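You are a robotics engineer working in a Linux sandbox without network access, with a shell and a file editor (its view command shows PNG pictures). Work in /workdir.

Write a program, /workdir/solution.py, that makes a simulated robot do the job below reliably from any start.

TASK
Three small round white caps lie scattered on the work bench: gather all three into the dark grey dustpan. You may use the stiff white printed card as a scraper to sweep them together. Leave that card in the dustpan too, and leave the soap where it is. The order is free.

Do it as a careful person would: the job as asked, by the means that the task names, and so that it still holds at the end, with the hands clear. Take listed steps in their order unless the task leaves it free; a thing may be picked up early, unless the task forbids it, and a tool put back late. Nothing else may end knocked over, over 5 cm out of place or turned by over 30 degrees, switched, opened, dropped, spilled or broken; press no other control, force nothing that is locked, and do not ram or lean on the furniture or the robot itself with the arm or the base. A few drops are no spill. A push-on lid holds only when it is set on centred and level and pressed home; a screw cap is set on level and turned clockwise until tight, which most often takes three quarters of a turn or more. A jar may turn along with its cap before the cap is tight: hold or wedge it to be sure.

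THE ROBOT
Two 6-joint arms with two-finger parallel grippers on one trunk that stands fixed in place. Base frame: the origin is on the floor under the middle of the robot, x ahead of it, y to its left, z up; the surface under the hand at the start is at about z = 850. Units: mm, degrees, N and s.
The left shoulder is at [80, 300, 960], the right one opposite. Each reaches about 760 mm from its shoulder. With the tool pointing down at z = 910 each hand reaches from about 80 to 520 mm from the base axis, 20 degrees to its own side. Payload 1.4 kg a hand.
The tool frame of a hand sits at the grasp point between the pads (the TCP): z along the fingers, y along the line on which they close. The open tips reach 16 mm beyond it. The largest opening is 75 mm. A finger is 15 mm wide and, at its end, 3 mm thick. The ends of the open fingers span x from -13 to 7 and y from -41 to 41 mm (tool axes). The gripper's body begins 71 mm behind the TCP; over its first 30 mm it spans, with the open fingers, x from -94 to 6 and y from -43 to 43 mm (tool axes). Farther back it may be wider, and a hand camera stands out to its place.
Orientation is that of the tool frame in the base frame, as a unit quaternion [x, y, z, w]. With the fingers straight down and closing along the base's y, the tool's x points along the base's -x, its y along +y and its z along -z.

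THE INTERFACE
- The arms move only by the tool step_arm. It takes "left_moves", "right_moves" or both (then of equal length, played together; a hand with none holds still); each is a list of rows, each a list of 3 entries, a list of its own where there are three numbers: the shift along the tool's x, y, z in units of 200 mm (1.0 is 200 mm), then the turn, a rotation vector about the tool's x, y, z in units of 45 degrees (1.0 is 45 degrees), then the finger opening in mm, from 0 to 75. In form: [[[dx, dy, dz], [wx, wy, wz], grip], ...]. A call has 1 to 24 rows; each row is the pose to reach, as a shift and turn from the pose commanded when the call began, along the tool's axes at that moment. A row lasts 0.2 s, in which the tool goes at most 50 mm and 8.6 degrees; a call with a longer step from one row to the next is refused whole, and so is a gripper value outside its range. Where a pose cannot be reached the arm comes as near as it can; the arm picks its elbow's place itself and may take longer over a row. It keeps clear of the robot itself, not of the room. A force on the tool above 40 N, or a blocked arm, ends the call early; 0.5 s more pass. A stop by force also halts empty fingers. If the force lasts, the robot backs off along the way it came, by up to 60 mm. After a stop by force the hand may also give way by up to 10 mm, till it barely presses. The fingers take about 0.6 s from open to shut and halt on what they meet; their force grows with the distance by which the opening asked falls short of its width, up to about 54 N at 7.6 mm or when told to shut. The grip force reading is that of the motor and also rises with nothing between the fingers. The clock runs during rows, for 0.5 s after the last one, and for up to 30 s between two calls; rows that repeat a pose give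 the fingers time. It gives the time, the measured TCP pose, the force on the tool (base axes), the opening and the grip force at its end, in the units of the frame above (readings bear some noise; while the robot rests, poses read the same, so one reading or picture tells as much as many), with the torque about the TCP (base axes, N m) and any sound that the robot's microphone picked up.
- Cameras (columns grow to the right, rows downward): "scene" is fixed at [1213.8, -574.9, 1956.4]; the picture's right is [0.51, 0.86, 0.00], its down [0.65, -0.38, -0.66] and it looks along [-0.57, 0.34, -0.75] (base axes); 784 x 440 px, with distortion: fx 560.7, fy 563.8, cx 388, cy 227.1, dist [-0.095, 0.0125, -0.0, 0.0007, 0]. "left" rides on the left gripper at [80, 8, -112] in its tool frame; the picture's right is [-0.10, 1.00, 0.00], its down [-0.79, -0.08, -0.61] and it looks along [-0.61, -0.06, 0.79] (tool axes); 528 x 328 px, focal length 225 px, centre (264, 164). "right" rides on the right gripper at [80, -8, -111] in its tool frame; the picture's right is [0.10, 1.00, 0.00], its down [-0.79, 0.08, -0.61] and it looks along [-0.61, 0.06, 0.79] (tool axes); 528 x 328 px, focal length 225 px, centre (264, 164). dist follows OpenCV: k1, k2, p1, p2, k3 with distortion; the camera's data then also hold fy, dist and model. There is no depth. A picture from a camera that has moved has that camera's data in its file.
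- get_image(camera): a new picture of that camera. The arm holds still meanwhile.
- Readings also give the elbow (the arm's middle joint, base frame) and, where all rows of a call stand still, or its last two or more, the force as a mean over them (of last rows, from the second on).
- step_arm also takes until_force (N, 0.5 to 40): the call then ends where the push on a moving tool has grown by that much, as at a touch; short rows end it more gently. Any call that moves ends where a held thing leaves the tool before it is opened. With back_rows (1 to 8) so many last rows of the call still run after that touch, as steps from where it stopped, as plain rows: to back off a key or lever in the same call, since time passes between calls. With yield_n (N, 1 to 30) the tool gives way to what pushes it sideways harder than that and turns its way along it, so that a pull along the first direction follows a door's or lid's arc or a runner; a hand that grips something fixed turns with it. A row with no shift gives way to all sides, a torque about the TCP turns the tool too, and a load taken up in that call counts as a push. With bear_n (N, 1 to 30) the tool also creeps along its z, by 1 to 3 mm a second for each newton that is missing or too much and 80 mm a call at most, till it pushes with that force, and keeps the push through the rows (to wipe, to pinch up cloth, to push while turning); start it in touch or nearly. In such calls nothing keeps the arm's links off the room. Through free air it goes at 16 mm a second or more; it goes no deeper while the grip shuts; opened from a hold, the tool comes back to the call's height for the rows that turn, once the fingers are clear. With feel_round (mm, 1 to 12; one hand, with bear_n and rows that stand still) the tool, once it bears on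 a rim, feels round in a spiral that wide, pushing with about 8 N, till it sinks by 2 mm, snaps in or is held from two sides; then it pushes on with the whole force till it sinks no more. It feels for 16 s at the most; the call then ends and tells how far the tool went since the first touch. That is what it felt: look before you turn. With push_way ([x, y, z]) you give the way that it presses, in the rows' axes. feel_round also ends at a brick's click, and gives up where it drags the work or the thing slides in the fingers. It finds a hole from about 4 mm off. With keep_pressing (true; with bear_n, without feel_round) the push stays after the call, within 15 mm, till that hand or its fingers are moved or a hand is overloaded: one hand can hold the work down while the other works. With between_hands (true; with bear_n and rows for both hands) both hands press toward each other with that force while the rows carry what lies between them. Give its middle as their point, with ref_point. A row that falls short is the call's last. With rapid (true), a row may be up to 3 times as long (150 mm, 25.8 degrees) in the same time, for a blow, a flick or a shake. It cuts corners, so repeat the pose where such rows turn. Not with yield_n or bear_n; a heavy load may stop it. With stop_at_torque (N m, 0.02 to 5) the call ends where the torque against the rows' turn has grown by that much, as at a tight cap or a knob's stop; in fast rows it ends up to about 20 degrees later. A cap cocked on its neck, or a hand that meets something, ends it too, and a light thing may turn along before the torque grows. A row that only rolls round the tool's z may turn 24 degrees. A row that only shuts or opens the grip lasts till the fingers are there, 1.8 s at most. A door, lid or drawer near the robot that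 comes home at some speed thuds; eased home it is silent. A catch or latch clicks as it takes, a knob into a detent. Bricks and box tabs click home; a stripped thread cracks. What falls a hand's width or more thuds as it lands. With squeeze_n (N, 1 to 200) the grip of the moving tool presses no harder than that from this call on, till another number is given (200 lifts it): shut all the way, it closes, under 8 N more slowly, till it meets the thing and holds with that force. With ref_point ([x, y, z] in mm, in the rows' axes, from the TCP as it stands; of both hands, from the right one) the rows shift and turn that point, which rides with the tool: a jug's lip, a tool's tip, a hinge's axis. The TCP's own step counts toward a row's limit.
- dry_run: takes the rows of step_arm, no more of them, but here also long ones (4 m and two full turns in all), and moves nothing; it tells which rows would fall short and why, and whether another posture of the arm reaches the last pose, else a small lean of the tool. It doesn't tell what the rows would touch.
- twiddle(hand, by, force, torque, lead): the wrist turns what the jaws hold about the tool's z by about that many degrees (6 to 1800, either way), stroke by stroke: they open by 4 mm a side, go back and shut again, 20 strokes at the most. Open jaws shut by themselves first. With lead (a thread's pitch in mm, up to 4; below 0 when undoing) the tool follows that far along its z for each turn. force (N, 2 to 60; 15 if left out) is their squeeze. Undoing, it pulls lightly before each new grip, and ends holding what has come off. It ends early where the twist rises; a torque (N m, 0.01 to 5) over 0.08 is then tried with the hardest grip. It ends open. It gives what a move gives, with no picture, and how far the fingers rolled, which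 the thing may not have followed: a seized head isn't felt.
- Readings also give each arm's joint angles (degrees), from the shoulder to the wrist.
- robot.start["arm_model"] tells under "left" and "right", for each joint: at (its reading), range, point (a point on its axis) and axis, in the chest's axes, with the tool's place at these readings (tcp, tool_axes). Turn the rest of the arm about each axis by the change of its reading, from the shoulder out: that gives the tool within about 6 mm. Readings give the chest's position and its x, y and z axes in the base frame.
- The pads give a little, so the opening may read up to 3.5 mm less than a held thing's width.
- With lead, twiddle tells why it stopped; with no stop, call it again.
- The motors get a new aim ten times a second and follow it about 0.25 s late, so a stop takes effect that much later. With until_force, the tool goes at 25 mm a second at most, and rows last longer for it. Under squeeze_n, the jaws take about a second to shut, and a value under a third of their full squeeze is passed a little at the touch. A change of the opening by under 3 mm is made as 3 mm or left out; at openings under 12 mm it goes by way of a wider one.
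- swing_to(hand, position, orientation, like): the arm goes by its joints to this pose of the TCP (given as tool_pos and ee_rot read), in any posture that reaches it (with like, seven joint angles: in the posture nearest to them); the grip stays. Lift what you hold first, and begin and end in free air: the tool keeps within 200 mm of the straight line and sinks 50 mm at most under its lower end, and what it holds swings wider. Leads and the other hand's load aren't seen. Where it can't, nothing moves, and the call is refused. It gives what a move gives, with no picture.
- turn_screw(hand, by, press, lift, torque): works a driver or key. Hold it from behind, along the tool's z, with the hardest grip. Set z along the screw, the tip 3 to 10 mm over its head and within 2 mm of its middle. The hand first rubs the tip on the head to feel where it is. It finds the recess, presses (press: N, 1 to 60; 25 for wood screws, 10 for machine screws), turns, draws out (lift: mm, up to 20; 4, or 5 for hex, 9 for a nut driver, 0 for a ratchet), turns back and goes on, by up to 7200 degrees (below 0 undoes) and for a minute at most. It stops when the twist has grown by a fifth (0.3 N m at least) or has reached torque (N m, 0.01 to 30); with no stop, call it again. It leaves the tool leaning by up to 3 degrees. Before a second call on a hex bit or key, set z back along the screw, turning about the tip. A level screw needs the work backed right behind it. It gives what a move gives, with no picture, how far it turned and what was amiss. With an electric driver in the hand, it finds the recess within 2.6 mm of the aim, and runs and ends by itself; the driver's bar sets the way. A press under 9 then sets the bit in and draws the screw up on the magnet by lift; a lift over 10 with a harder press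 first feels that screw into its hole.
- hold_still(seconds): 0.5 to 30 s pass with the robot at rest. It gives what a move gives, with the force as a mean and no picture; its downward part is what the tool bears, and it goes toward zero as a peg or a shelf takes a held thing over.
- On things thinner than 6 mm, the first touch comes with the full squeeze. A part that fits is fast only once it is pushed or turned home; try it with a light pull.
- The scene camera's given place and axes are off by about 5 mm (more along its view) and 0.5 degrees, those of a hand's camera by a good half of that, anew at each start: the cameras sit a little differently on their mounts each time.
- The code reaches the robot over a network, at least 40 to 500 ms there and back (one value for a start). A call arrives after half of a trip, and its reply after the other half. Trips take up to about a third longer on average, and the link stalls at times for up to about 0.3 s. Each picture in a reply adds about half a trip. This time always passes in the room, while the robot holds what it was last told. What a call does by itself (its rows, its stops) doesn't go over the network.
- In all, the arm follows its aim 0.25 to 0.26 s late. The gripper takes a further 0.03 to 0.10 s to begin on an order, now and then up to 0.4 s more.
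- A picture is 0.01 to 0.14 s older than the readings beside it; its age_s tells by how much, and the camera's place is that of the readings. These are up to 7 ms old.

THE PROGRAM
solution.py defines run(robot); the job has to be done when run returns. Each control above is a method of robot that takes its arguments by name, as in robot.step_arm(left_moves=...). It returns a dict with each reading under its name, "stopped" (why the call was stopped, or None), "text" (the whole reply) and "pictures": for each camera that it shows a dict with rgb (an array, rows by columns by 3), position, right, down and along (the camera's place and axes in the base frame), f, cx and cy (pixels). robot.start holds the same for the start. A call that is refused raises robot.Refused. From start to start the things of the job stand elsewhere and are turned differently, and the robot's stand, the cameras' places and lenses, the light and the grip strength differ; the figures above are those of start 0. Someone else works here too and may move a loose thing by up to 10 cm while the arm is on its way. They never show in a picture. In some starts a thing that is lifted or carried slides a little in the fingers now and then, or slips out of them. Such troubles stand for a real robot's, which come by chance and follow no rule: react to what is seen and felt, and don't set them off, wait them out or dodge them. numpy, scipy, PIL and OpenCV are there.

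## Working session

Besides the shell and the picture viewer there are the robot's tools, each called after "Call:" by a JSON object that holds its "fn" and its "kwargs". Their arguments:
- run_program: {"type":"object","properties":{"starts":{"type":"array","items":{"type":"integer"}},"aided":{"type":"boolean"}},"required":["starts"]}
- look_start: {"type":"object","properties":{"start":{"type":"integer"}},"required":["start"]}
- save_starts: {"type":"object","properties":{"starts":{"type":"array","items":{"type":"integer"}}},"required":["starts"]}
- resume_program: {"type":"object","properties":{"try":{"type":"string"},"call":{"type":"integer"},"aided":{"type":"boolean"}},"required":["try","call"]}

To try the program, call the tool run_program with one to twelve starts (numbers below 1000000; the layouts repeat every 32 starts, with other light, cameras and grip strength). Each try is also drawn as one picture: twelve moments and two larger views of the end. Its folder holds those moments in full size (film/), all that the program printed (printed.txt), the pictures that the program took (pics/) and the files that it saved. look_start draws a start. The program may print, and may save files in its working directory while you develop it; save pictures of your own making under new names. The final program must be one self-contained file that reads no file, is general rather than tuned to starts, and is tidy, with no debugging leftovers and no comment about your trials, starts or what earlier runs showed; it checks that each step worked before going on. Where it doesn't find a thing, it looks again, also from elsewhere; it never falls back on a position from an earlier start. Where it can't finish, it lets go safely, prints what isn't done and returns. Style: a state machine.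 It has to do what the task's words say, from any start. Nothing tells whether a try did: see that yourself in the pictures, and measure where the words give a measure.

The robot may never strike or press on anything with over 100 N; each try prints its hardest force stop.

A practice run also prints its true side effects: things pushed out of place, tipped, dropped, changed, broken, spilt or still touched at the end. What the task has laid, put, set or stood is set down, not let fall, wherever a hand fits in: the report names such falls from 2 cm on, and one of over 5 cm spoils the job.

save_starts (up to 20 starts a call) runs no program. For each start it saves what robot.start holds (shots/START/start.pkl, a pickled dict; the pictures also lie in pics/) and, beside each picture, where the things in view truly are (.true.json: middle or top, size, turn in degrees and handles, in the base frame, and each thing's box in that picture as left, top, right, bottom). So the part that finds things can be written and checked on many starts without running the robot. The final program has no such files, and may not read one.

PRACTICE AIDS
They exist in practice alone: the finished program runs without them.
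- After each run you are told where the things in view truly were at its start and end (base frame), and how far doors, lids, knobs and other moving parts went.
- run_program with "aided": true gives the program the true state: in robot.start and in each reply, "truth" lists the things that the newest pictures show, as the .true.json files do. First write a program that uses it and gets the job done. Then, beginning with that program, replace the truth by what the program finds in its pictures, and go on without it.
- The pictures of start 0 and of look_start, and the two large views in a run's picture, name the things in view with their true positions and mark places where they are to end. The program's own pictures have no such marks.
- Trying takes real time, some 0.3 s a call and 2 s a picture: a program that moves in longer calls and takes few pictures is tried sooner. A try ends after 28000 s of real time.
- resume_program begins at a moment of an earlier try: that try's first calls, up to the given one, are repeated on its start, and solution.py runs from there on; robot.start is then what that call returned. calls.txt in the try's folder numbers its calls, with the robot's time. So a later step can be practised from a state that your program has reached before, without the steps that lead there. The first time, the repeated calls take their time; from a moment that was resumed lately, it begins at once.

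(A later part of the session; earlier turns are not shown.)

View /workdir/m0.png

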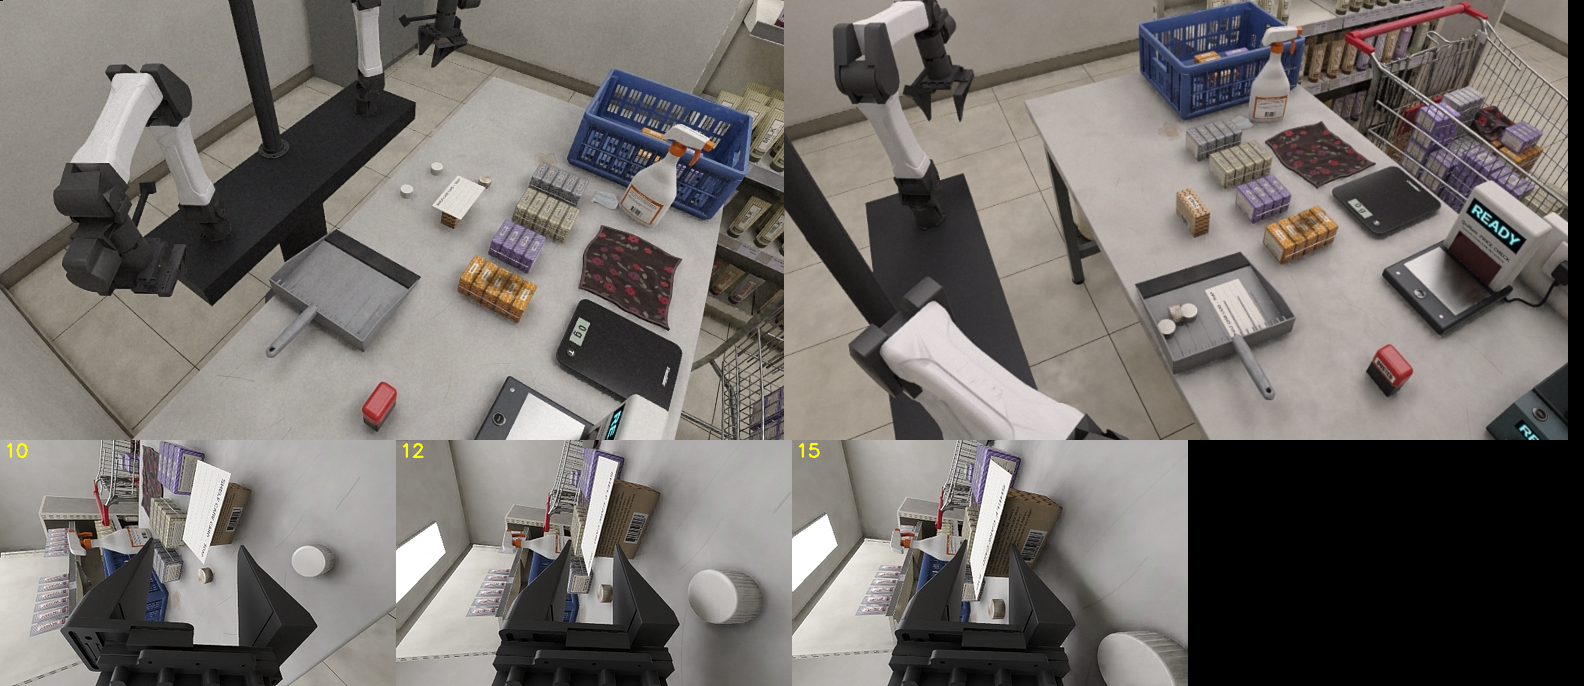

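```bash
cd /workdir/dev; wc -l *.py; cat build.sh; cat p0_head.py p1_vision.py
```

```text
    13 common.py
    11 crops.py
    13 ev.py
    34 exp2.py
    22 fake.py
    36 fingerfit.py
    21 hands.py
    40 kin.py
    33 lib0.py
    21 logwrap.py
     9 mont.py
   219 p0_head.py
   132 p1_vision.py
   166 p2_find.py
   375 p3_arm.py
   408 p4_job.py
  1300 prog.py
    21 rect.py
    14 scenes.py
     9 show.py
    18 t1.py
     6 t2.py
    11 t3.py
     7 t4.py
    16 t5.py
    42 t6.py
    34 truecam.py
  3031 total
#!/bin/bash
cd /workdir/dev; cat p0_head.py p1_vision.py p2_find.py p3_arm.py p4_job.py > prog.py
if [ "$1" = final ]; then cp prog.py ../solution.py; else cat prog.py logwrap.py > ../solution.py; fi
python3 -m py_compile ../solution.py && rm -rf ../__pycache__
"""Puts three caps and the card into the dustpan.

The scene camera finds the things and the hand cameras guide each grasp. The right hand pinches the card by its faces
where it overhangs the soap and lays it in the pan. Caps go in one by one; those beyond the right arm's reach are first
brought nearer by the left hand. Units: mm and degrees, in the base frame.
"""
import itertools

import cv2
import numpy as np
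from scipy.optimize import least_squares
from scipy.spatial import cKDTree
from scipy.spatial.transform import Rotation

BENCH = 850.0
CAPS = 3
CAP_R, CAP_H = 16.5, 20.0
CARD_HALF = np.array([63.5, 38.0])
SOAP_HALF, SOAP_H = np.array([45.0, 18.5]), 64.0
# The dustpan's frame: origin on the bench under the middle of its floor, x toward the lip.
PAN_HANDLE, PAN_BACK, PAN_SLOPE, PAN_LIP, PAN_FRONT = -211.5, -87.0, -37.0, 86.0, 131.5
PAN_SIDE, PAN_WALL, PAN_FLOOR = 122.0, 62.0, 4.0
WORK_MIDDLE, WORK_HALF = np.array([490.0, -60.0, BENCH]), np.array([270.0, 560.0])
UP = np.array([0.0, 0.0, 1.0])


class Interrupted(Exception):
    """A step did not go as planned."""


# ---------------------------------------------------------------- geometry

def turn(vector):
    return Rotation.from_rotvec(vector).as_matrix()


def yawed(degrees):
    return turn(np.radians(degrees) * UP)


def rotation_vector(matrix):
    return Rotation.from_matrix(matrix).as_rotvec()


def nearest_rotation(matrix):
    u, _, vt = np.linalg.svd(np.asarray(matrix, float))
    return u @ vt


def wrapped(degrees):
    return (degrees + 180) % 360 - 180


def apart(a, b):
    """Level distance."""
    return np.linalg.norm((np.asarray(a) - b)[..., :2], axis=-1)


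def grid(centre, half, step):
    """Level grid of points round centre."""
    x, y = (np.arange(-int(h / step), int(h / step) + 1) * step for h in np.broadcast_to(half, 2))
    return np.stack([*np.meshgrid(x, y, indexing="ij"), np.zeros((len(x), len(y)))], -1) + centre


def ring(radius, count, z=0.0):
    angle = np.arange(count) * 2 * np.pi / count
    return np.stack([radius * np.cos(angle), radius * np.sin(angle), np.full(count, z)], -1)


class Pose:
    def __init__(self, p, R=np.eye(3)):
        self.p, self.R = np.array(p, float), np.array(R, float)

    def to_world(self, points):
        return np.asarray(points) @ self.R.T + self.p

    def to_local(self, points):
        return (np.asarray(points) - self.p) @ self.R

    def __matmul__(self, other):
        return Pose(self.to_world(other.p), self.R @ other.R)

    def inverse(self):
        return Pose(-self.p @ self.R, self.R.T)

    def shifted(self, by):
        return Pose(self.p + by, self.R)

    def backed(self, distance):
        """The pose drawn back along its own z."""
        return self.shifted(-distance * self.R[:, 2])

    @property
    def yaw(self):
        return np.degrees(np.arctan2(self.R[1, 0], self.R[0, 0]))


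def tool_axes(heading, tilt, roll=0.0):
    """Axes of a tool that leans by `tilt` from straight down toward `heading` and is rolled about its fingers."""
    return Rotation.from_euler("ZYZ", [heading, 180 - tilt, roll], degrees=True).as_matrix()


def trace(poses, step, degrees=6.0):
    """Poses along the straight lines through `poses`, without the first."""
    out = []
    for a, b in zip(poses, poses[1:]):
        spin = rotation_vector(a.R.T @ b.R)
        n = max(1, int(np.ceil(max(np.linalg.norm(b.p - a.p) / step, np.degrees(np.linalg.norm(spin)) / degrees))))
        out += [Pose(a.p + (b.p - a.p) * i / n, a.R @ turn(spin * i / n)) for i in range(1, n + 1)]
    return out


# ---------------------------------------------------------------- shapes: each solid is given by its 2 x 2 x 2 corners

def frustum(low, high):
    """Solid between two rectangles (x range, y range, z)."""
    return np.array([[[(x, y, z) for y in ys] for x in xs] for xs, ys, z in (low, high)], float)


def box(xs, ys, zs):
    return frustum((xs, ys, zs[0]), (xs, ys, zs[1]))


def surface(solids, step=9.0):
    """Points on the faces of the solids."""
    out = []
    for solid in solids:
        for axis in range(3):
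            a, b = np.moveaxis(solid, axis, 0)
            share = np.linspace(0, 1, int(np.linalg.norm(b - a, axis=-1).max() / step + 0.7) + 1)
            solid = np.moveaxis(a + share[:, None, None, None] * (b - a), 0, axis)
        outer = np.ones(solid.shape[:3], bool)
        outer[1:-1, 1:-1, 1:-1] = False
        out.append(solid[outer])
    return np.vstack(out)


def finger_solids(opening):
    cuts = [((-3, 6), 2, 16), ((-17, 6), 5, 0), ((-25, 6), 7, -13), ((-52, 6), 24, -53), ((-62, 6), 24, -71)]
    solids = []
    for side in (1, -1):
        levels = [(xs, (side * opening / 2, side * (opening / 2 + thick)), z) for xs, thick, z in cuts]
        solids += [frustum(a, b) for a, b in zip(levels, levels[1:])]
    return solids


PALM = [box((-60, 7), (-42, 42), (-71, -60)), box((-94, 6), (-43, 43), (-101, -71))]
WRIST = [box((-80, -8), (-36, 36), (-240, -101)), box((-8, 62), (-10, 10), (-135, -110)),
         box((62, 98), (-22, 22), (-132, -96))]
CAP_SOLID = box((-CAP_R, CAP_R), (-CAP_R, CAP_R), (0, CAP_H))
CARD_SOLID = box((-CARD_HALF[0], CARD_HALF[0]), (-CARD_HALF[1], CARD_HALF[1]), (0, 0))
SOAP_SOLID = box((-SOAP_HALF[0], SOAP_HALF[0]), (-SOAP_HALF[1], SOAP_HALF[1]), (-SOAP_H, 0))
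PAN_SOLIDS = [box((PAN_BACK, PAN_BACK), (-PAN_SIDE, PAN_SIDE), (0, PAN_WALL)),
              box((PAN_BACK, PAN_BACK + 13), (-PAN_SIDE, PAN_SIDE), (PAN_WALL, PAN_WALL)),
              box((PAN_HANDLE, PAN_BACK), (-13, 13), (36, 64))] + [
    frustum(((PAN_BACK, PAN_FRONT), (y, y), 0), ((PAN_BACK, PAN_SLOPE), (y, y), PAN_WALL)) for y in (PAN_SIDE, -PAN_SIDE)]
PAN_HULL = box((PAN_BACK, PAN_FRONT), (-PAN_SIDE, PAN_SIDE), (0, PAN_WALL))
CARD_CORNERS = CARD_SOLID[0].reshape(4, 3)[[0, 1, 3, 2]]


# ---------------------------------------------------------------- outlines: edges (start, end, sign)
# Sign 1: brighter on the left as seen, -1: on the right, 0: either.

def outline(edges, step):
    """Points, tangents and signs along the edges."""
    points, tangents, signs = [], [], []
    for a, b, sign in edges:
        a, b = np.array(a, float), np.array(b, float)
        length = np.linalg.norm(b - a)
        n = max(2, round(length / step))
        points.append(a + np.outer((np.arange(n) + 0.5) / n, b - a))
        tangents.append(np.tile((b - a) / length, (n, 1)))
        signs.append(np.full(n, sign))
    return np.vstack(points), np.vstack(tangents), np.concatenate(signs)


def placed(model, pose):
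    points, tangents, signs = model
    return pose.to_world(points), tangents @ pose.R.T, signs


def chain(corners, sign):
    return [(a, b, sign) for a, b in zip(corners, corners[1:])]


def rectangle(x0, x1, y0, y1, z, sign):
    return chain([(x0, y0, z), (x1, y0, z), (x1, y1, z), (x0, y1, z), (x0, y0, z)], sign)


def finger_edges(opening):
    profile = [(6, 23, -51), (6, 7, -12), (6, 1.6, 16.3), (-2.6, 0, 15.8), (-17, 0, 1), (-38.4, 0, -34)]
    return [edge for side in (1, -1)
            for edge in chain([(x, side * (opening / 2 + y), z) for x, y, z in profile], -side)]


CARD_EDGES = rectangle(-CARD_HALF[0], CARD_HALF[0], -CARD_HALF[1], CARD_HALF[1], 0, 1)
PAN_EDGES = rectangle(PAN_LIP, PAN_FRONT, 1 - PAN_SIDE, PAN_SIDE - 1, 1.5, -1) + chain(
    [(PAN_FRONT - 12, PAN_SIDE, 6), (PAN_SLOPE, PAN_SIDE, PAN_WALL), (PAN_BACK, PAN_SIDE, PAN_WALL),
     (PAN_BACK, -PAN_SIDE, PAN_WALL), (PAN_SLOPE, -PAN_SIDE, PAN_WALL), (PAN_FRONT - 12, -PAN_SIDE, 6)], 0)


def cap_outline(feet, eye, count, up=UP):
    """Outlines of caps that stand on `feet`, seen from `eye`: top rim, near half of the foot and both sides."""
    feet = np.asarray(feet)[..., None, :]
    toward = eye - feet
    toward = toward - (toward @ up)[..., None] * up
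    distance = np.linalg.norm(toward, axis=-1, keepdims=True)
    toward = toward / distance
    side = np.cross(up, toward)
    rim = (np.arange(count) + 0.5) * 2 * np.pi / count
    foot = np.linspace(-1.1, 1.1, count // 3)
    wall = np.linspace(0.25, 0.7, count // 8) * CAP_H
    limb = np.arccos(min(0.9, CAP_R / distance.mean()))
    angle = np.r_[rim, foot, np.full(len(wall), limb), np.full(len(wall), -limb)][:, None]
    height = np.r_[np.full(count, CAP_H - 0.4), 0 * foot, wall, wall][:, None]
    points = feet + CAP_R * (np.cos(angle) * toward + np.sin(angle) * side) + height * up
    tangents = np.cos(angle) * side - np.sin(angle) * toward
    tangents[..., count + len(foot):, :] = up
    return points, tangents, np.r_[np.cos(rim) > 0.2, np.zeros(len(angle) - count)]


# ---------------------------------------------------------------- seeing

class View:
    """A picture with its camera: projects points and measures how well outlines lie on its edges."""

    def __init__(self, picture, shift=np.zeros(3), blur=0.7):
        self.picture, self.shift = picture, shift
        axes = nearest_rotation([picture[k] for k in ("right", "down", "along")]).T
        self.camera = Pose(picture["position"] + shift, axes)
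        self.focal = np.array([picture["f"], picture.get("fy", picture["f"])])
        self.centre = np.array([picture["cx"], picture["cy"]]) - 0.5
        self.lens = picture.get("dist")
        self.colour = cv2.GaussianBlur(np.log(picture["rgb"][..., :3].astype(np.float32) + 15), (0, 0), blur)
        self.grey = self.colour.mean(2)
        self.gradient = np.dstack([cv2.Sobel(self.grey, -1, *d) for d in ((1, 0), (0, 1))]) / 8
        steep = np.linalg.norm(self.gradient, axis=2)
        self.noise = 0.006 + 1.5 * np.percentile(steep, 30)
        self.plain = (cv2.blur(steep, (3, 3)) < 2 * self.noise).astype(np.float32)
        self.open = np.zeros(self.grey.shape, np.float32)
        self.open[2:-2, 2:-2] = 1

    def blurred(self, blur):
        view = View(self.picture, self.shift, blur)
        view.open = self.open
        return view

    def shifted(self, by):
        view = View(self.picture, self.shift + by)
        view.open = self.open
        return view

    def project(self, points):
        local = self.camera.to_local(points)
        xy = np.clip(local[..., :2] / np.maximum(local[..., 2:], 1e-3), -1.5, 1.5)
        if self.lens is not None:
            k1, k2, p1, p2, k3 = self.lens
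            x, y = xy[..., 0], xy[..., 1]
            r = x * x + y * y
            gain = 1 + r * (k1 + r * (k2 + r * k3))
            xy = np.stack([x * gain + 2 * p1 * x * y + p2 * (r + 2 * x * x),
                           y * gain + p1 * (r + 2 * y * y) + 2 * p2 * x * y], -1)
        return xy * self.focal + self.centre

    @staticmethod
    def sample(image, pixels):
        flat = pixels.reshape(-1, 2).astype(np.float32)
        rows = np.resize(flat, (len(flat) // 256 + 1, 256, 2))
        values = cv2.remap(image, rows, None, cv2.INTER_LINEAR, borderMode=cv2.BORDER_CONSTANT)
        return values.reshape(-1, *image.shape[2:])[:len(flat)].reshape(pixels.shape[:-1] + image.shape[2:])

    def at(self, image, points):
        return self.sample(image, self.project(points))

    def wipe(self, image, solids, margin):
        """Sets an image to zero where the solids show, and `margin` pixels round them."""
        for solid in solids:
            hull = cv2.convexHull(np.round(self.project(solid.reshape(-1, 3))).astype(np.int32))
            cv2.fillConvexPoly(image, hull, 0)
            cv2.polylines(image, [hull], True, 0, 2 * margin + 1)

    def normals(self, points, tangents):
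        pixels = self.project(points)
        along = self.project(points + tangents) - pixels
        along /= np.linalg.norm(along, axis=-1, keepdims=True) + 1e-9
        return pixels, np.stack([along[..., 1], -along[..., 0]], -1)

    def match(self, points, tangents, signs, least=0.7):
        """Mean agreement (-1 to 1) of outlines with the edges; less where under `least` of one is in view."""
        pixels, normal = self.normals(points, tangents)
        gradient, seen = self.sample(self.gradient, pixels), self.sample(self.open, pixels)
        across, power = (gradient * normal).sum(-1), (gradient * gradient).sum(-1)
        agree = np.where(signs == 0, across ** 2, np.maximum(across * signs, 0) ** 2)
        agree = (agree - (power - across ** 2)) / (power + self.noise ** 2)
        return (agree * seen).sum(-1) / np.maximum(seen.sum(-1), least * len(signs))

    def refine(self, model, spread, reaches):
        """Parameters, within about `spread` of zero, at which model(parameters) lies best on the edges."""
        spread = np.array(spread, float)
        x = np.zeros(len(spread))
        for reach in reaches:
            points, tangents, signs = model(x)
            pixels, normal = self.normals(points, tangents)
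            steps = np.arange(-reach, reach + 0.1, 0.25)
            line = pixels[:, None] + steps[:, None] * normal[:, None]
            seen = self.sample(self.open, line)
            across = (self.sample(self.gradient, line) * normal[:, None]).sum(-1) * seen
            strength = np.where(signs[:, None] == 0, np.abs(across), across * signs[:, None])
            strength = cv2.GaussianBlur(strength.astype(np.float32), (5, 1), 0)
            best = (strength * np.exp(-0.25 * (steps / reach) ** 2)).argmax(1)
            rows = np.arange(len(best))
            peak = np.maximum(strength[rows, best], 0)
            weight = peak / np.hypot(peak, 2 * self.noise) * (best > 0) * (best < len(steps) - 1)
            weight *= seen[:, len(steps) // 2] > 0.9
            edge, scale = line[rows, best], 0.4 * reach

            def misfit(y):
                error = ((self.project(model(y)[0]) - edge) * normal).sum(1) / scale
                return np.r_[weight * error / (1 + error ** 2) ** 0.35, y / spread]

            x = least_squares(misfit, x, x_scale=spread, max_nfev=10).x
        return x

    def fit(self, edges, pose, spread, reaches, spacing=6.0, least=0.7):
        """Score and pose of an outline, refined within `spread` (mm along and degrees about the base axes)."""
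        model = outline(edges, spacing)

        def moved(x):
            return Pose(pose.p + x[:3], turn(np.radians(x[3:])) @ pose.R)

        best = moved(self.refine(lambda x: placed(model, moved(x)), spread, reaches))
        return self.match(*placed(model, best), least), best


def peaks(score, spacing, count):
    """Indices of the highest separate peaks."""
    score = score.copy()
    for _ in range(count):
        index = np.unravel_index(score.argmax(), score.shape)
        if score[index] == -np.inf:
            return
        yield index
        score[tuple(slice(max(0, i - spacing), i + spacing + 1) for i in index)] = -np.inf


def ranked(fits):
    return sorted(fits, key=lambda fit: -fit[0])


def best_of(fits):
    return max(fits, key=lambda fit: fit[0], default=(-1.0, None))
```

```bash
cd /workdir/dev; cat p2_find.py p3_arm.py
```

```text
def bench_look(view):
    """Brightness of the bench top in a view, and the pixels that show it bare."""
    places = grid([540, 0, BENCH], (140, 450), 10).reshape(-1, 3)
    smooth = cv2.GaussianBlur(view.colour, (0, 0), 1.0)
    brightness = smooth.mean(2)
    tint = smooth - brightness[..., None]
    usable = places[view.at(view.plain * view.open, places) > 0.9]
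    if len(usable) < 20:
        return np.median(brightness), 0 * view.open
    levels = view.at(brightness, usable)
    level = np.percentile(levels, 65, method="nearest")
    own_tint = np.median(view.at(tint, usable[np.abs(levels - level) < 0.15]), 0)
    alike = (np.linalg.norm(tint - own_tint, axis=2) < 0.045) & (brightness > level - 0.4) & (brightness < level + 0.16)
    return level, alike * view.plain * view.open


def cap_likeness(view, foot, count, up=UP):
    """How like a cap a place looks: by its outline, by plain ground round it and by a top that is not dark."""
    round_it = foot + np.vstack([ring(34, 24, 8), ring(42, 24, 8)])
    round_it = round_it[view.at(view.open, round_it) > 0.9]
    if len(round_it) < 8:
        return -1.0
    top = view.at(view.grey, foot + ring(9, 8, CAP_H)).mean()
    dark = np.median(view.at(view.grey, round_it)) - top
    plain = view.at(view.plain, round_it).mean()
    return view.match(*cap_outline(foot, view.camera.p, count, up)) - 0.6 * max(0, 0.6 - plain) - max(0, dark - 0.15)


def find_caps(view, centre, half, count=8):
    """Scores and feet of what may be caps on the level of `centre`, best first."""
    feet = grid(centre, half, 2.5)
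    score = np.array([view.match(*cap_outline(row, view.camera.p, 20)) for row in feet])
    found = [(cap_likeness(view, feet[index], 20), feet[index]) for index in peaks(score, 9, 3 * count)]
    return ranked(found)[:count]


def fit_cap(view, foot):
    """Score and foot of a cap near `foot` in a close view, where its size tells its distance."""
    def axis(x):
        return turn(np.radians([x[3], x[4], 0])) @ UP

    x = view.refine(lambda x: cap_outline(foot + x[:3], view.camera.p, 64, axis(x)), (8, 8, 8, 2, 2), (4, 2.5, 1.5, 1.5))
    return cap_likeness(view, foot + x[:3], 64, axis(x)), foot + x[:3]


def find_cap_close(view, foot, half, depth):
    """Score and foot of the best cap within `half` sideways and `depth` in height of `foot`."""
    soft = view.blurred(1.3)
    guesses = [found for level in range(-(depth // 7), depth // 7 + 1)
               for found in find_caps(soft, foot + 7 * level * UP, half, 1)]
    score, found = best_of(fit_cap(view, guess) for _, guess in ranked(guesses)[:3])
    ray, rise = found + CAP_H * UP - view.camera.p, found[2] - foot[2]
    return score, found + ray / ray[2] * (np.clip(rise, -depth, depth) - rise)


def find_patches(view, centre, half, size, contrast, limit, count):
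    """Level poses of rectangles of half-size `size` that differ by `contrast` from all their rims and pass `limit`."""
    step, rim = 4.0, 14.0
    places = grid(centre, half, step)
    grey, seen = view.at(view.grey, places), view.at(view.open, places)
    local = grid([0, 0, 0], np.hypot(*size) + rim + 8, step)

    def mean(part):
        kernel = (part / part.sum()).astype(np.float32)
        share = cv2.filter2D(seen, -1, kernel, borderType=cv2.BORDER_CONSTANT)
        return cv2.filter2D(grey * seen, -1, kernel, borderType=cv2.BORDER_CONSTANT) / (share + 1e-3), share

    yaws, scores = np.arange(0, 180, 5), []
    for yaw in yaws:
        x, y, _ = np.moveaxis(local @ yawed(yaw), -1, 0)
        inner, share = mean((np.abs(x) < size[0] - 2) & (np.abs(y) < size[1] - 2))
        steps = []
        for a, b, la, lb in ((x, y, *size), (-x, y, *size), (y, x, *size[::-1]), (-y, x, *size[::-1])):
            outer, part = mean((a > la + 2) & (a < la + rim) & (np.abs(b) < lb))
            steps.append(np.where(part > 0.3, np.tanh((inner - outer) / contrast), 0.3))
        score = np.mean(steps, 0) + 0.5 * np.min(steps, 0) + np.minimum((inner - limit) / contrast, 0)
        scores.append(np.where(share > 0.35, score, -np.inf))
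    scores = np.array(scores)
    return [Pose(places[i, j], yawed(yaws[scores[:, i, j].argmax()])) for i, j in peaks(scores.max(0), 6, count)]


LEVEL = (30, 30, 0.3, 0.05, 0.05, 10)


def find_card(view, centre, half):
    """Score and pose of the card on the level of `centre`: a patch brighter than the bench."""
    patches = find_patches(view, centre, half, CARD_HALF, 0.12, bench_look(view)[0] + 0.08, 4)
    return best_of(view.fit(CARD_EDGES, pose, LEVEL, (4, 2, 1.5)) for pose in patches)


def soap_shows(view, card):
    """Whether something stands where the soap box would be under the card."""
    shown = view.open.copy()
    view.wipe(shown, [card.to_world(CARD_SOLID)], 2)
    points = card.to_world(surface([SOAP_SOLID * (0.85, 0.7, 0.9)], 5))
    points = points[view.at(shown, points) > 0.9]
    return len(points) < 10 or view.at(bench_look(view)[1], points).mean() < 0.3


def pan_likeness(view, pose):
    """How like the dustpan a pose looks: by its outline, and by a grey floor behind the lip and bench before it."""
    def brightness(x):
        points = pose.to_world(grid([x, 0, 0], (12, 100), 6).reshape(-1, 3))
        points = points[view.at(view.open, points) > 0.9]
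        return np.median(view.at(view.grey, points)) if len(points) > 20 else np.nan

    step = np.nan_to_num(brightness(PAN_FRONT + 25) - brightness(PAN_LIP - 25))
    return view.match(*placed(outline(PAN_EDGES, 10), pose), 0.6) + np.clip(step, -0.15, 0.15)


def find_pan(view, centre, half):
    """Score and pose of the dustpan. Its dark lip may run on into other dark things, so it is slid along each find."""
    size = np.array([(PAN_FRONT - PAN_LIP) / 2, PAN_SIDE])
    soft, model, guesses = view.blurred(1.5), outline(PAN_EDGES, 10), []
    for lip in find_patches(view, centre, half, size, -0.5, bench_look(view)[0] - 0.7, 6):
        for yaw in (0, 180):
            poses = [lip @ Pose([0, slide, 0], yawed(yaw + skew)) @ Pose([shift - (PAN_FRONT + PAN_LIP) / 2, 0, 0])
                     for slide in range(-120, 121, 8) for skew in (-3, 0, 3) for shift in (-6, 0, 6)]
            points, tangents, _ = zip(*(placed(model, pose) for pose in poses))
            score = soft.match(np.array(points), np.array(tangents), model[2], 0.6)
            guesses += [(score[index], poses[index[0]]) for index in peaks(score, 27, 2)]
    fits = [view.fit(PAN_EDGES, guess, LEVEL, (3, 2, 1.5), 10)[1] for _, guess in ranked(guesses)[:6]]
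    return best_of((pan_likeness(view, pose), pose) for pose in fits)


def soap_edges(eye):
    """Edges of the soap box under the card, in the card's frame, that show from `eye`."""
    x, y = SOAP_HALF
    feet = np.array([(-x, -y, -SOAP_H), (x, -y, -SOAP_H), (x, y, -SOAP_H), (-x, y, -SOAP_H)])
    shown = [np.cross(feet[(i + 1) % 4] - feet[i], eye - feet[i])[2] < 0 for i in range(4)]
    edges = []
    for i, foot in enumerate(feet):
        if shown[i]:
            edges.append((foot, feet[(i + 1) % 4], -1))
        if shown[i] != shown[i - 1]:
            reach = np.min((CARD_HALF - SOAP_HALF) / np.maximum(np.abs(eye - foot)[:2], 1e-6))
            top = SOAP_H - 4 - 1.5 * reach * max(eye[2], 0)
            if top > 12:
                edges.append((foot, foot + top * UP, 1 if shown[i] else -1))
    return edges


def find_card_close(view, card, half):
    """Score and pose of the card on the soap box within `half` of `card`, in a hand's view."""
    card_model = outline(CARD_EDGES, 4)
    soap_model = outline(soap_edges(card.to_local(view.camera.p)), 4)

    def model(pose, slip=np.zeros(3)):
        parts = placed(card_model, pose), placed(soap_model, pose @ Pose([slip[0], slip[1], 0], yawed(slip[2])))
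        return [np.concatenate(both) for both in zip(*parts)]

    steps = np.arange(-half, half + 0.1, 4.0)
    shifts = np.stack(np.meshgrid(steps, steps, steps[np.abs(steps) <= 20], indexing="ij"), -1)
    points, tangents, signs = (part[::3] for part in model(card))
    soft = view.blurred(2.5)
    score = np.array([soft.match(points + plane[..., None, :], tangents, signs) for plane in shifts])
    fits = []
    for index in peaks(score, 2, 4):
        def moved(x):
            return Pose(card.p + shifts[index] + x[:3], turn(np.radians(x[3:6])) @ card.R)

        x = view.refine(lambda x: model(moved(x), x[6:]), (8, 8, 8, 2, 2, 3, 1, 1, 1), (8, 5, 3, 1.5, 1.5))
        fits.append((view.match(*model(moved(x), x[6:])), moved(x)))
    return best_of(fits)


# ---------------------------------------------------------------- moving

class Arm:
    """One arm: its kinematics, its camera, its last readings and the pose that it was last told."""

    def __init__(self, robot, side):
        self.robot, self.side = robot, side
        model = robot.start["arm_model"][side]
        chest = Pose(robot.start["chest position"], np.array(robot.start["chest axes"]).T)
        self.used = [i for i, (low, high) in enumerate(model["range"]) if high > low]
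        self.rest = np.radians(model["at"])[self.used]
        self.limits = np.radians(model["range"])[self.used] + np.radians([4, -4])
        self.limits[2, 0] = np.radians(30)
        self.pivots = chest.to_world(np.array(model["point"])[self.used])
        self.axes = np.array(model["axis"])[self.used] @ chest.R.T
        self.rest_pose = Pose(chest.to_world(model["tcp"]), chest.R @ nearest_rotation(model["tool_axes"]).T)
        self.read(robot.start)
        self.aim, self.grip = self.pose, float(np.clip(self.width, 0, 75))
        self.camera = self.pose.inverse() @ View(robot.start["pictures"][side]).camera
        self.mount_error = np.zeros(3)
        # What this arm reads at a place, less what the scene camera tells of it.
        self.offset = np.zeros(3)
        outward = np.sign(self.pivots[0, 1]) * 60
        self.home = Pose([*(self.pivots[0] + 210 * yawed(outward)[:, 0])[:2], BENCH + 150], tool_axes(outward, 0))

    def read(self, reply):
        self.pose = Pose(reply[self.side + "_tool_pos"], Rotation.from_quat(reply[self.side + "_ee_rot"]).as_matrix())
        self.joints = np.radians(reply[self.side + "_joint angles"])[self.used]
        self.width = reply[self.side + "_gripper_width"]

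    def forward(self, joints):
        """Tool pose, joint pivots and joint axes at these angles."""
        R, t, pivots, axes = np.eye(3), np.zeros(3), [], []
        for pivot, axis, Q in zip(self.pivots, self.axes, turn(self.axes * (joints - self.rest)[:, None])):
            pivots.append(R @ pivot + t)
            axes.append(R @ axis)
            R, t = R @ Q, R @ (pivot - Q @ pivot) + t
        return Pose(R @ self.rest_pose.p + t, R @ self.rest_pose.R), np.array(pivots), np.array(axes)

    def solve(self, pose, joints=None):
        """Joint angles for a pose, or None where it is out of reach."""
        joints = self.rest if joints is None else joints
        for _ in range(25):
            now, pivots, axes = self.forward(joints)
            error = np.r_[pose.p - now.p, 200 * rotation_vector(pose.R @ now.R.T)]
            if np.linalg.norm(error) < 0.2:
                return joints
            J = np.vstack([np.cross(axes, now.p - pivots).T, 200 * axes.T])
            step = np.linalg.solve(J.T @ J + 100 * np.eye(6), J.T @ error)
            joints = np.clip(joints + step * min(1, 0.5 / np.abs(step).max()), *self.limits.T)
        return None

    def reaches(self, poses):
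        joints = self.rest
        for pose in poses:
            joints = self.solve(pose.shifted(self.offset), joints)
            if joints is None:
                return False
        return True

    def heading_to(self, point):
        x, y = (point - self.pivots[0])[:2]
        return np.degrees(np.arctan2(y, x))

    def solids(self):
        """The whole arm, roughly."""
        pivots = self.forward(self.joints)[1]
        cube = box((-40, 40), (-40, 40), (-40, 40))
        links = [np.stack([cube + a, cube + b]) for a, b in zip(pivots, pivots[1:])]
        return links + [self.pose.to_world(s) - self.offset for s in finger_solids(self.width) + PALM + WRIST]

    def picture(self):
        picture = self.robot.get_image(camera=self.side)["pictures"][self.side]
        view = View(picture, self.pose.R @ self.mount_error)
        self.pose = view.camera.shifted(-view.shift) @ self.camera.inverse()
        return view

    def look(self):
        view = self.picture()
        view.wipe(view.open, [self.pose.to_world(s) for s in finger_solids(self.width) + PALM], 2)
        return view

    def calibrate(self):
        """Finds how the camera sits on its mount from where the fingers show."""
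        score, fingers = self.picture().fit(finger_edges(self.width), self.pose, (4, 4, 4, 0.05, 0.05, 0.05),
                                            (12, 6, 3, 1.5), 3)
        if score > 0.6:
            self.mount_error = self.mount_error - self.pose.to_local(fingers.p)

    def swing(self, pose):
        """Goes by the joints; both ends have to lie well above the things."""
        joints = self.solve(pose)
        if joints is None:
            raise Interrupted("a pose is out of reach")
        like = np.zeros(len(self.robot.start["arm_model"][self.side]["at"]))
        like[self.used] = np.degrees(joints)
        try:
            self.finish(self.robot.swing_to(hand=self.side, position=pose.p.tolist(), like=like.tolist(),
                                            orientation=Rotation.from_matrix(pose.R).as_quat().tolist()), pose)
        except self.robot.Refused:
            way = [self.forward(angles)[0] for angles in np.linspace(self.joints, joints, 6)[1:-1]]
            self.move(*[via.shifted(max(0, BENCH + 130 - via.p[2]) * UP) for via in way], pose, step=40)

    def play(self, rows, **options):
        """Runs (pose, opening) rows."""
        for first in range(0, len(rows), 24):
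            part = rows[first:first + 24]
            moves = [[(self.aim.to_local(pose.p) / 200).tolist(),
                      (np.degrees(rotation_vector(self.aim.R.T @ pose.R)) / 45).tolist(), float(grip)]
                     for pose, grip in part]
            self.grip = part[-1][1]
            self.finish(self.robot.step_arm(**{self.side + "_moves": moves}, **options), part[-1][0])

    def finish(self, reply, aim):
        self.read(reply)
        self.aim = self.pose if reply["stopped"] else aim
        if reply["stopped"]:
            raise Interrupted(reply["stopped"])

    def move(self, *poses, step=30.0, grip=None):
        path = trace([self.aim, *poses], step)
        self.play([(pose, self.grip if grip is None else grip) for pose in path + path[-1:]])

    def reach(self, pose, step, run_up=0.0):
        """Brings the reading to `pose`: the soft joints trail, so the command leads by as much as they do now.

        Their friction swallows small corrections; a run-up lets the tool come from the same side again."""
        aim = pose.shifted(np.clip(self.aim.p - self.pose.p, -18, 18))
        self.move(*[aim.backed(run_up)] * (run_up > 0), aim, step=step)

    def shifts_offset(self, seen, known):
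        """Takes the offset from a thing that both cameras saw; tells whether it changed by much."""
        before, self.offset = self.offset, seen - known
        return apart(before, self.offset) > 20

    def set_grip(self, *openings, **options):
        self.play([(self.aim, opening) for opening in openings], **options)

    def aloft(self, pose):
        """A pose above `pose` from which to swing: drawn in and leaned out as far as the reach needs."""
        up = pose.shifted(max(0, BENCH + 150 - pose.p[2]) * UP)
        outward = yawed(self.heading_to(up.p))
        options = (Pose(up.p - inward * outward[:, 0], turn(-np.radians(lean) * outward[:, 1]) @ up.R)
                   for inward in (0, 25, 50, 80) for lean in (0, 10, 20))
        return next((option for option in options if self.solve(option) is not None), up)

    def go_over(self, pose, grip):
        self.rise()
        self.swing(self.aloft(pose))
        self.move(pose, grip=grip)

    def overlook(self, target):
        """A view of `target` from high above, in the scene camera's frame."""
        heading = self.heading_to(target)
        target = target + self.offset - max(0, apart(target, self.pivots[0]) - 590) * yawed(heading)[:, 0]
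        focus = self.camera.to_world([0, -125, 315])
        poses = [Pose(target - R @ focus, R) for R in (tool_axes(heading, tilt) for tilt in range(5, 35, 5))]
        self.rise()
        self.swing(next((pose for pose in poses if self.solve(pose) is not None), poses[-1]))
        self.set_grip(75, 75)
        return self.look().shifted(-self.offset)

    def rise(self):
        if self.aim.p[2] < BENCH + 145:
            clear = self.aim.shifted(max(0, BENCH + 110 - self.aim.p[2]) * UP)
            self.move(clear, self.aloft(clear))

    def park(self):
        if np.linalg.norm(self.aim.p - self.home.p) > 10:
            self.rise()
            self.swing(self.home)


# ---------------------------------------------------------------- planning, in the scene camera's frame

ROOMY = 25.0
CAP_IN_TOOL = np.array([-1.0, 0.0, 10.0])
CAP_OPEN, CAP_RELEASE, CAP_HOVER = 70.0, 50.0, 95.0
CARD_OPEN, CARD_RELEASE, CARD_TILT = 38.0, 60.0, 80.0
CARD_EDGE_IN_TOOL = 4.0


class Hand:
    """Points on a hand and its load, in the tool's frame."""

    def __init__(self, opening, load=np.zeros((0, 3))):
        self.body = surface(PALM + WRIST, 11)
        self.points = np.vstack([self.body, surface(finger_solids(opening)), load])


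class Obstacles:
    """Points to keep clear of, and tool poses at which something has gone wrong."""

    def __init__(self, points, snags):
        self.tree, self.snags = cKDTree(points), snags

    def snagged(self, poses):
        return sum(any(np.linalg.norm(pose.p - snag.p) < 25 and np.trace(pose.R.T @ snag.R) > 2.95 for pose in poses)
                   for snag in self.snags)

    def clearance(self, hand, poses):
        """Least gap between the hand and the things, or between its body and the bench, up to ROOMY."""
        points = np.vstack([pose.to_world(hand.points) for pose in poses])
        points = points[points[:, 2] < self.tree.maxes[2] + ROOMY]
        gap = self.tree.query(points, distance_upper_bound=ROOMY)[0].min(initial=ROOMY)
        return min(gap, min((hand.body @ pose.R[2]).min() + pose.p[2] for pose in poses) - BENCH)


def crowding(gap):
    """Cost of a gap."""
    return (ROOMY - min(gap, ROOMY)) ** 2 / 8


def cheapest(options, price):
    """The option of least cost. Each is (cost, ...); `price` gives what it costs on top, or infinity."""
    best, least = None, np.inf
    for option in sorted(options, key=lambda option: option[0]):
        if option[0] >= least:
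            break
        cost = option[0] + price(least - option[0], *option[1:])
        if cost < least:
            best, least = option[1:], cost
    return least, best


def posture_price(arm, obstacles, hand, poses, budget):
    cost = crowding(obstacles.clearance(hand, poses)) + 12 * obstacles.snagged(poses)
    return cost if cost < budget and arm.reaches(poses) else np.inf


def cap_grasp(foot, heading, tilt):
    R = tool_axes(heading, tilt)
    return Pose(foot + (CAP_H / 2 + 2.5) * UP - R @ CAP_IN_TOOL, R)


def plan_cap_pose(arm, obstacles, spots, tilt, opening):
    """Cost and (foot, heading) of the best way to hold a cap at one of the (cost, foot) spots with this tilt."""
    hand = Hand(opening)
    furthest = 470 + 4.2 * tilt

    def price(budget, foot, heading):
        pose = cap_grasp(foot, heading, tilt)
        return posture_price(arm, obstacles, hand, [pose.shifted(12 * pose.R[:, 2] * (1, 1, 0)), pose.backed(30),
                                                    pose.backed(CAP_HOVER), pose.shifted(35 * UP)], budget)

    return cheapest([(cost + 0.06 * abs(swivel), foot, arm.heading_to(foot) + swivel) for cost, foot in spots
                     if apart(foot, arm.pivots[0]) < furthest for swivel in (0, 20, -20, 45, -45, 70, -70, 95, -95)], price)


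def plan_cap(arm, obstacles, foot, spots):
    """Cost, heading and tilt for taking a cap so that it can be set down level at one of the spots."""
    def price(_, tilt):
        cost, take = plan_cap_pose(arm, obstacles, [(0, foot)], tilt, CAP_OPEN)
        headings[tilt] = take and take[1]
        return cost + plan_cap_pose(arm, obstacles, spots, tilt, CAP_RELEASE)[0] if take else np.inf

    headings = {}
    cost, best = cheapest([(0, 20), (1, 27), (2, 12), (3, 34), (7, 40), (14, 46)], price)
    return (cost, headings[best[0]], best[0]) if best else (np.inf, None, None)


def plan_route(arm, obstacles, hand, start, end, lifts, gates=()):
    """The lowest clear way from above start to above end, straight or by one turning point."""
    side = np.cross(UP, end.p - start.p) / max(apart(end.p, start.p), 1)
    vias = [(start.p + end.p) / 2 + d * side for d in (0, 35, -35, 70, -70)] + list(gates)

    def routes():
        for lift, via in itertools.product(lifts, vias):
            a, b = (Pose([*pose.p[:2], max(pose.p[2], end.p[2] + lift)], pose.R) for pose in (start, end))
            share = apart(a.p, via) / max(apart(a.p, via) + apart(b.p, via), 1)
            spin = turn(share * rotation_vector(a.R.T @ b.R))
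            yield lift, [a, Pose([*via[:2], a.p[2]], a.R @ spin), b]

    def price(budget, route):
        return posture_price(arm, obstacles, hand, trace(route, 25, 12), budget)

    route = cheapest([(0.2 * lift + 0.03 * (apart(r[0].p, r[1].p) + apart(r[1].p, r[2].p)), r)
                      for lift, r in routes()], price)[1]
    if route is None:
        raise Interrupted("no way to carry it")
    return route[0]


def card_grasp(card, edge, swivel, slide, roll):
    """Tool pose that has an edge of the card (0 to 3) between its open fingers, which close from above and below."""
    heading = card.yaw + 90 * edge
    inward, sideways, _ = yawed(heading).T
    R = tool_axes(heading + swivel, CARD_TILT, roll)
    middle = card.p - inward * CARD_HALF[edge % 2] + sideways * slide * np.sign(roll)
    return Pose(middle + 7 * UP - CARD_EDGE_IN_TOOL * R[:, 2], R)


def card_stations(grasp):
    """Where the hand looks at the card from: high up, and close in front of it."""
    across = np.cross(UP, grasp.R[:, 2])
    high = Pose(grasp.p, turn(np.radians(20) * across / np.linalg.norm(across)) @ grasp.R).backed(85).shifted(15 * UP)
    return high, grasp.shifted(-45 * grasp.R[:, 2] * (1, 1, 0) + 4 * UP)


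def card_in_tool(tool, card, edge, swivel, slide, roll):
    """How the card will sit in the tool once the fingers have closed on it and turned it into their plane."""
    error = tool.to_local(card_grasp(card, edge, swivel, slide, roll).p)
    level = Pose(card_grasp(card, edge, swivel, slide, roll).p, tool_axes(card.yaw + 90 * edge + swivel, 90, roll))
    return Pose((level.to_local(card.p) + error) * (1, 0, 1), level.R.T @ yawed(card.yaw))


def plan_card_grasp(arm, obstacles, card):
    hand = Hand(CARD_OPEN)

    def price(budget, *how):
        grasp = card_grasp(card, *how)
        return posture_price(arm, obstacles, hand, [*card_stations(grasp), grasp, grasp.shifted(50 * UP)], budget)

    how = cheapest([(6 * (edge % 2 == 0) + 0.2 * abs(swivel) + 0.1 * abs(slide - 6) + 2 * (roll < 0),
                     edge, swivel, slide, roll)
                    for edge, swivel, slide, roll in itertools.product(range(4), (0, 15, -15), (6, -12, 22), (90, -90))
                    if abs(wrapped(card.yaw + 90 * edge + swivel - arm.heading_to(card.p))) < 80], price)[1]
    if how is None:
        raise Interrupted("the card is out of reach")
    return how


def plan_card_rest(arm, obstacles, pan, caps, held, roll):
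    """Tool pose at which the far edge of the card, which is `held` so in the tool, touches the pan's floor."""
    corners = held.to_world(CARD_CORNERS)
    far = corners[np.argsort(-corners[:, 2])[:2]].mean(0)
    hand = Hand(CARD_RELEASE)
    options = []
    for heading in pan.yaw + np.arange(0, 360, 15):
        swivel = abs(wrapped(heading - arm.heading_to(pan.p)))
        if swivel > 80:
            continue
        level = tool_axes(heading, 90, roll)
        for middle in pan.to_world(grid([5, 0, PAN_FLOOR], (24, 60), 12).reshape(-1, 3)):
            flat = pan.to_local(middle + (corners - held.p) @ level.T)
            margin = min(flat[:, 0].min() - PAN_BACK, PAN_LIP + 22 - flat[:, 0].max(), PAN_SIDE - np.abs(flat[:, 1]).max())
            if margin < 10:
                continue
            beyond = (middle - pan.p) @ yawed(arm.heading_to(pan.p))[:, 0]
            cost = 2 * crowding(margin - 5) + 0.04 * swivel - 0.12 * beyond + 20 * sum(
                (np.abs(Pose(middle, level @ held.R).to_local(foot)[:2]) < CARD_HALF + CAP_R).all() for foot in caps)
            for tilt in (54, 47, 40):
                R = tool_axes(heading, tilt, roll)
                p = middle + level @ (far - held.p) - R @ far
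                options.append((cost + 0.25 * (54 - tilt), Pose([*p[:2], middle[2] - (corners @ R[2]).min()], R)))

    def price(budget, pose):
        return posture_price(arm, obstacles, hand, [pose.shifted(-8 * UP), pose.backed(35), pose.shifted(60 * UP)], budget)

    rest = cheapest(options, price)[1]
    if rest is None:
        raise Interrupted("no place for the card in the pan is within reach")
    return rest[0]


class Survey:
    """What the bench holds beside the known things, from a view of the scene camera.

    The bench is taken to begin at x = `front`. `free` tells how far each of `places` is from anything."""

    def __init__(self, view, known, front):
        self.places = grid(WORK_MIDDLE, WORK_HALF + (70, 150), 6)
        column = self.places[..., 0] > front
        busy = cv2.morphologyEx(view.open - bench_look(view)[1], cv2.MORPH_OPEN, np.ones((4, 4)))
        plain = (view.at(view.open - busy, self.places) > 0.5).astype(np.uint8)
        self.free = 6 * cv2.distanceTransform(plain, cv2.DIST_L2, 5) * column
        view.wipe(busy, known, 4)
        busy = cv2.morphologyEx(busy, cv2.MORPH_OPEN, np.ones((5, 5)))
        points = []
        for z in np.arange(0, SOAP_H + 1, 8):
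            column &= view.at(busy, self.places + z * UP) > 0.5
            points.append(self.places[column] + z * UP)
        self.clutter = np.vstack(points)
```

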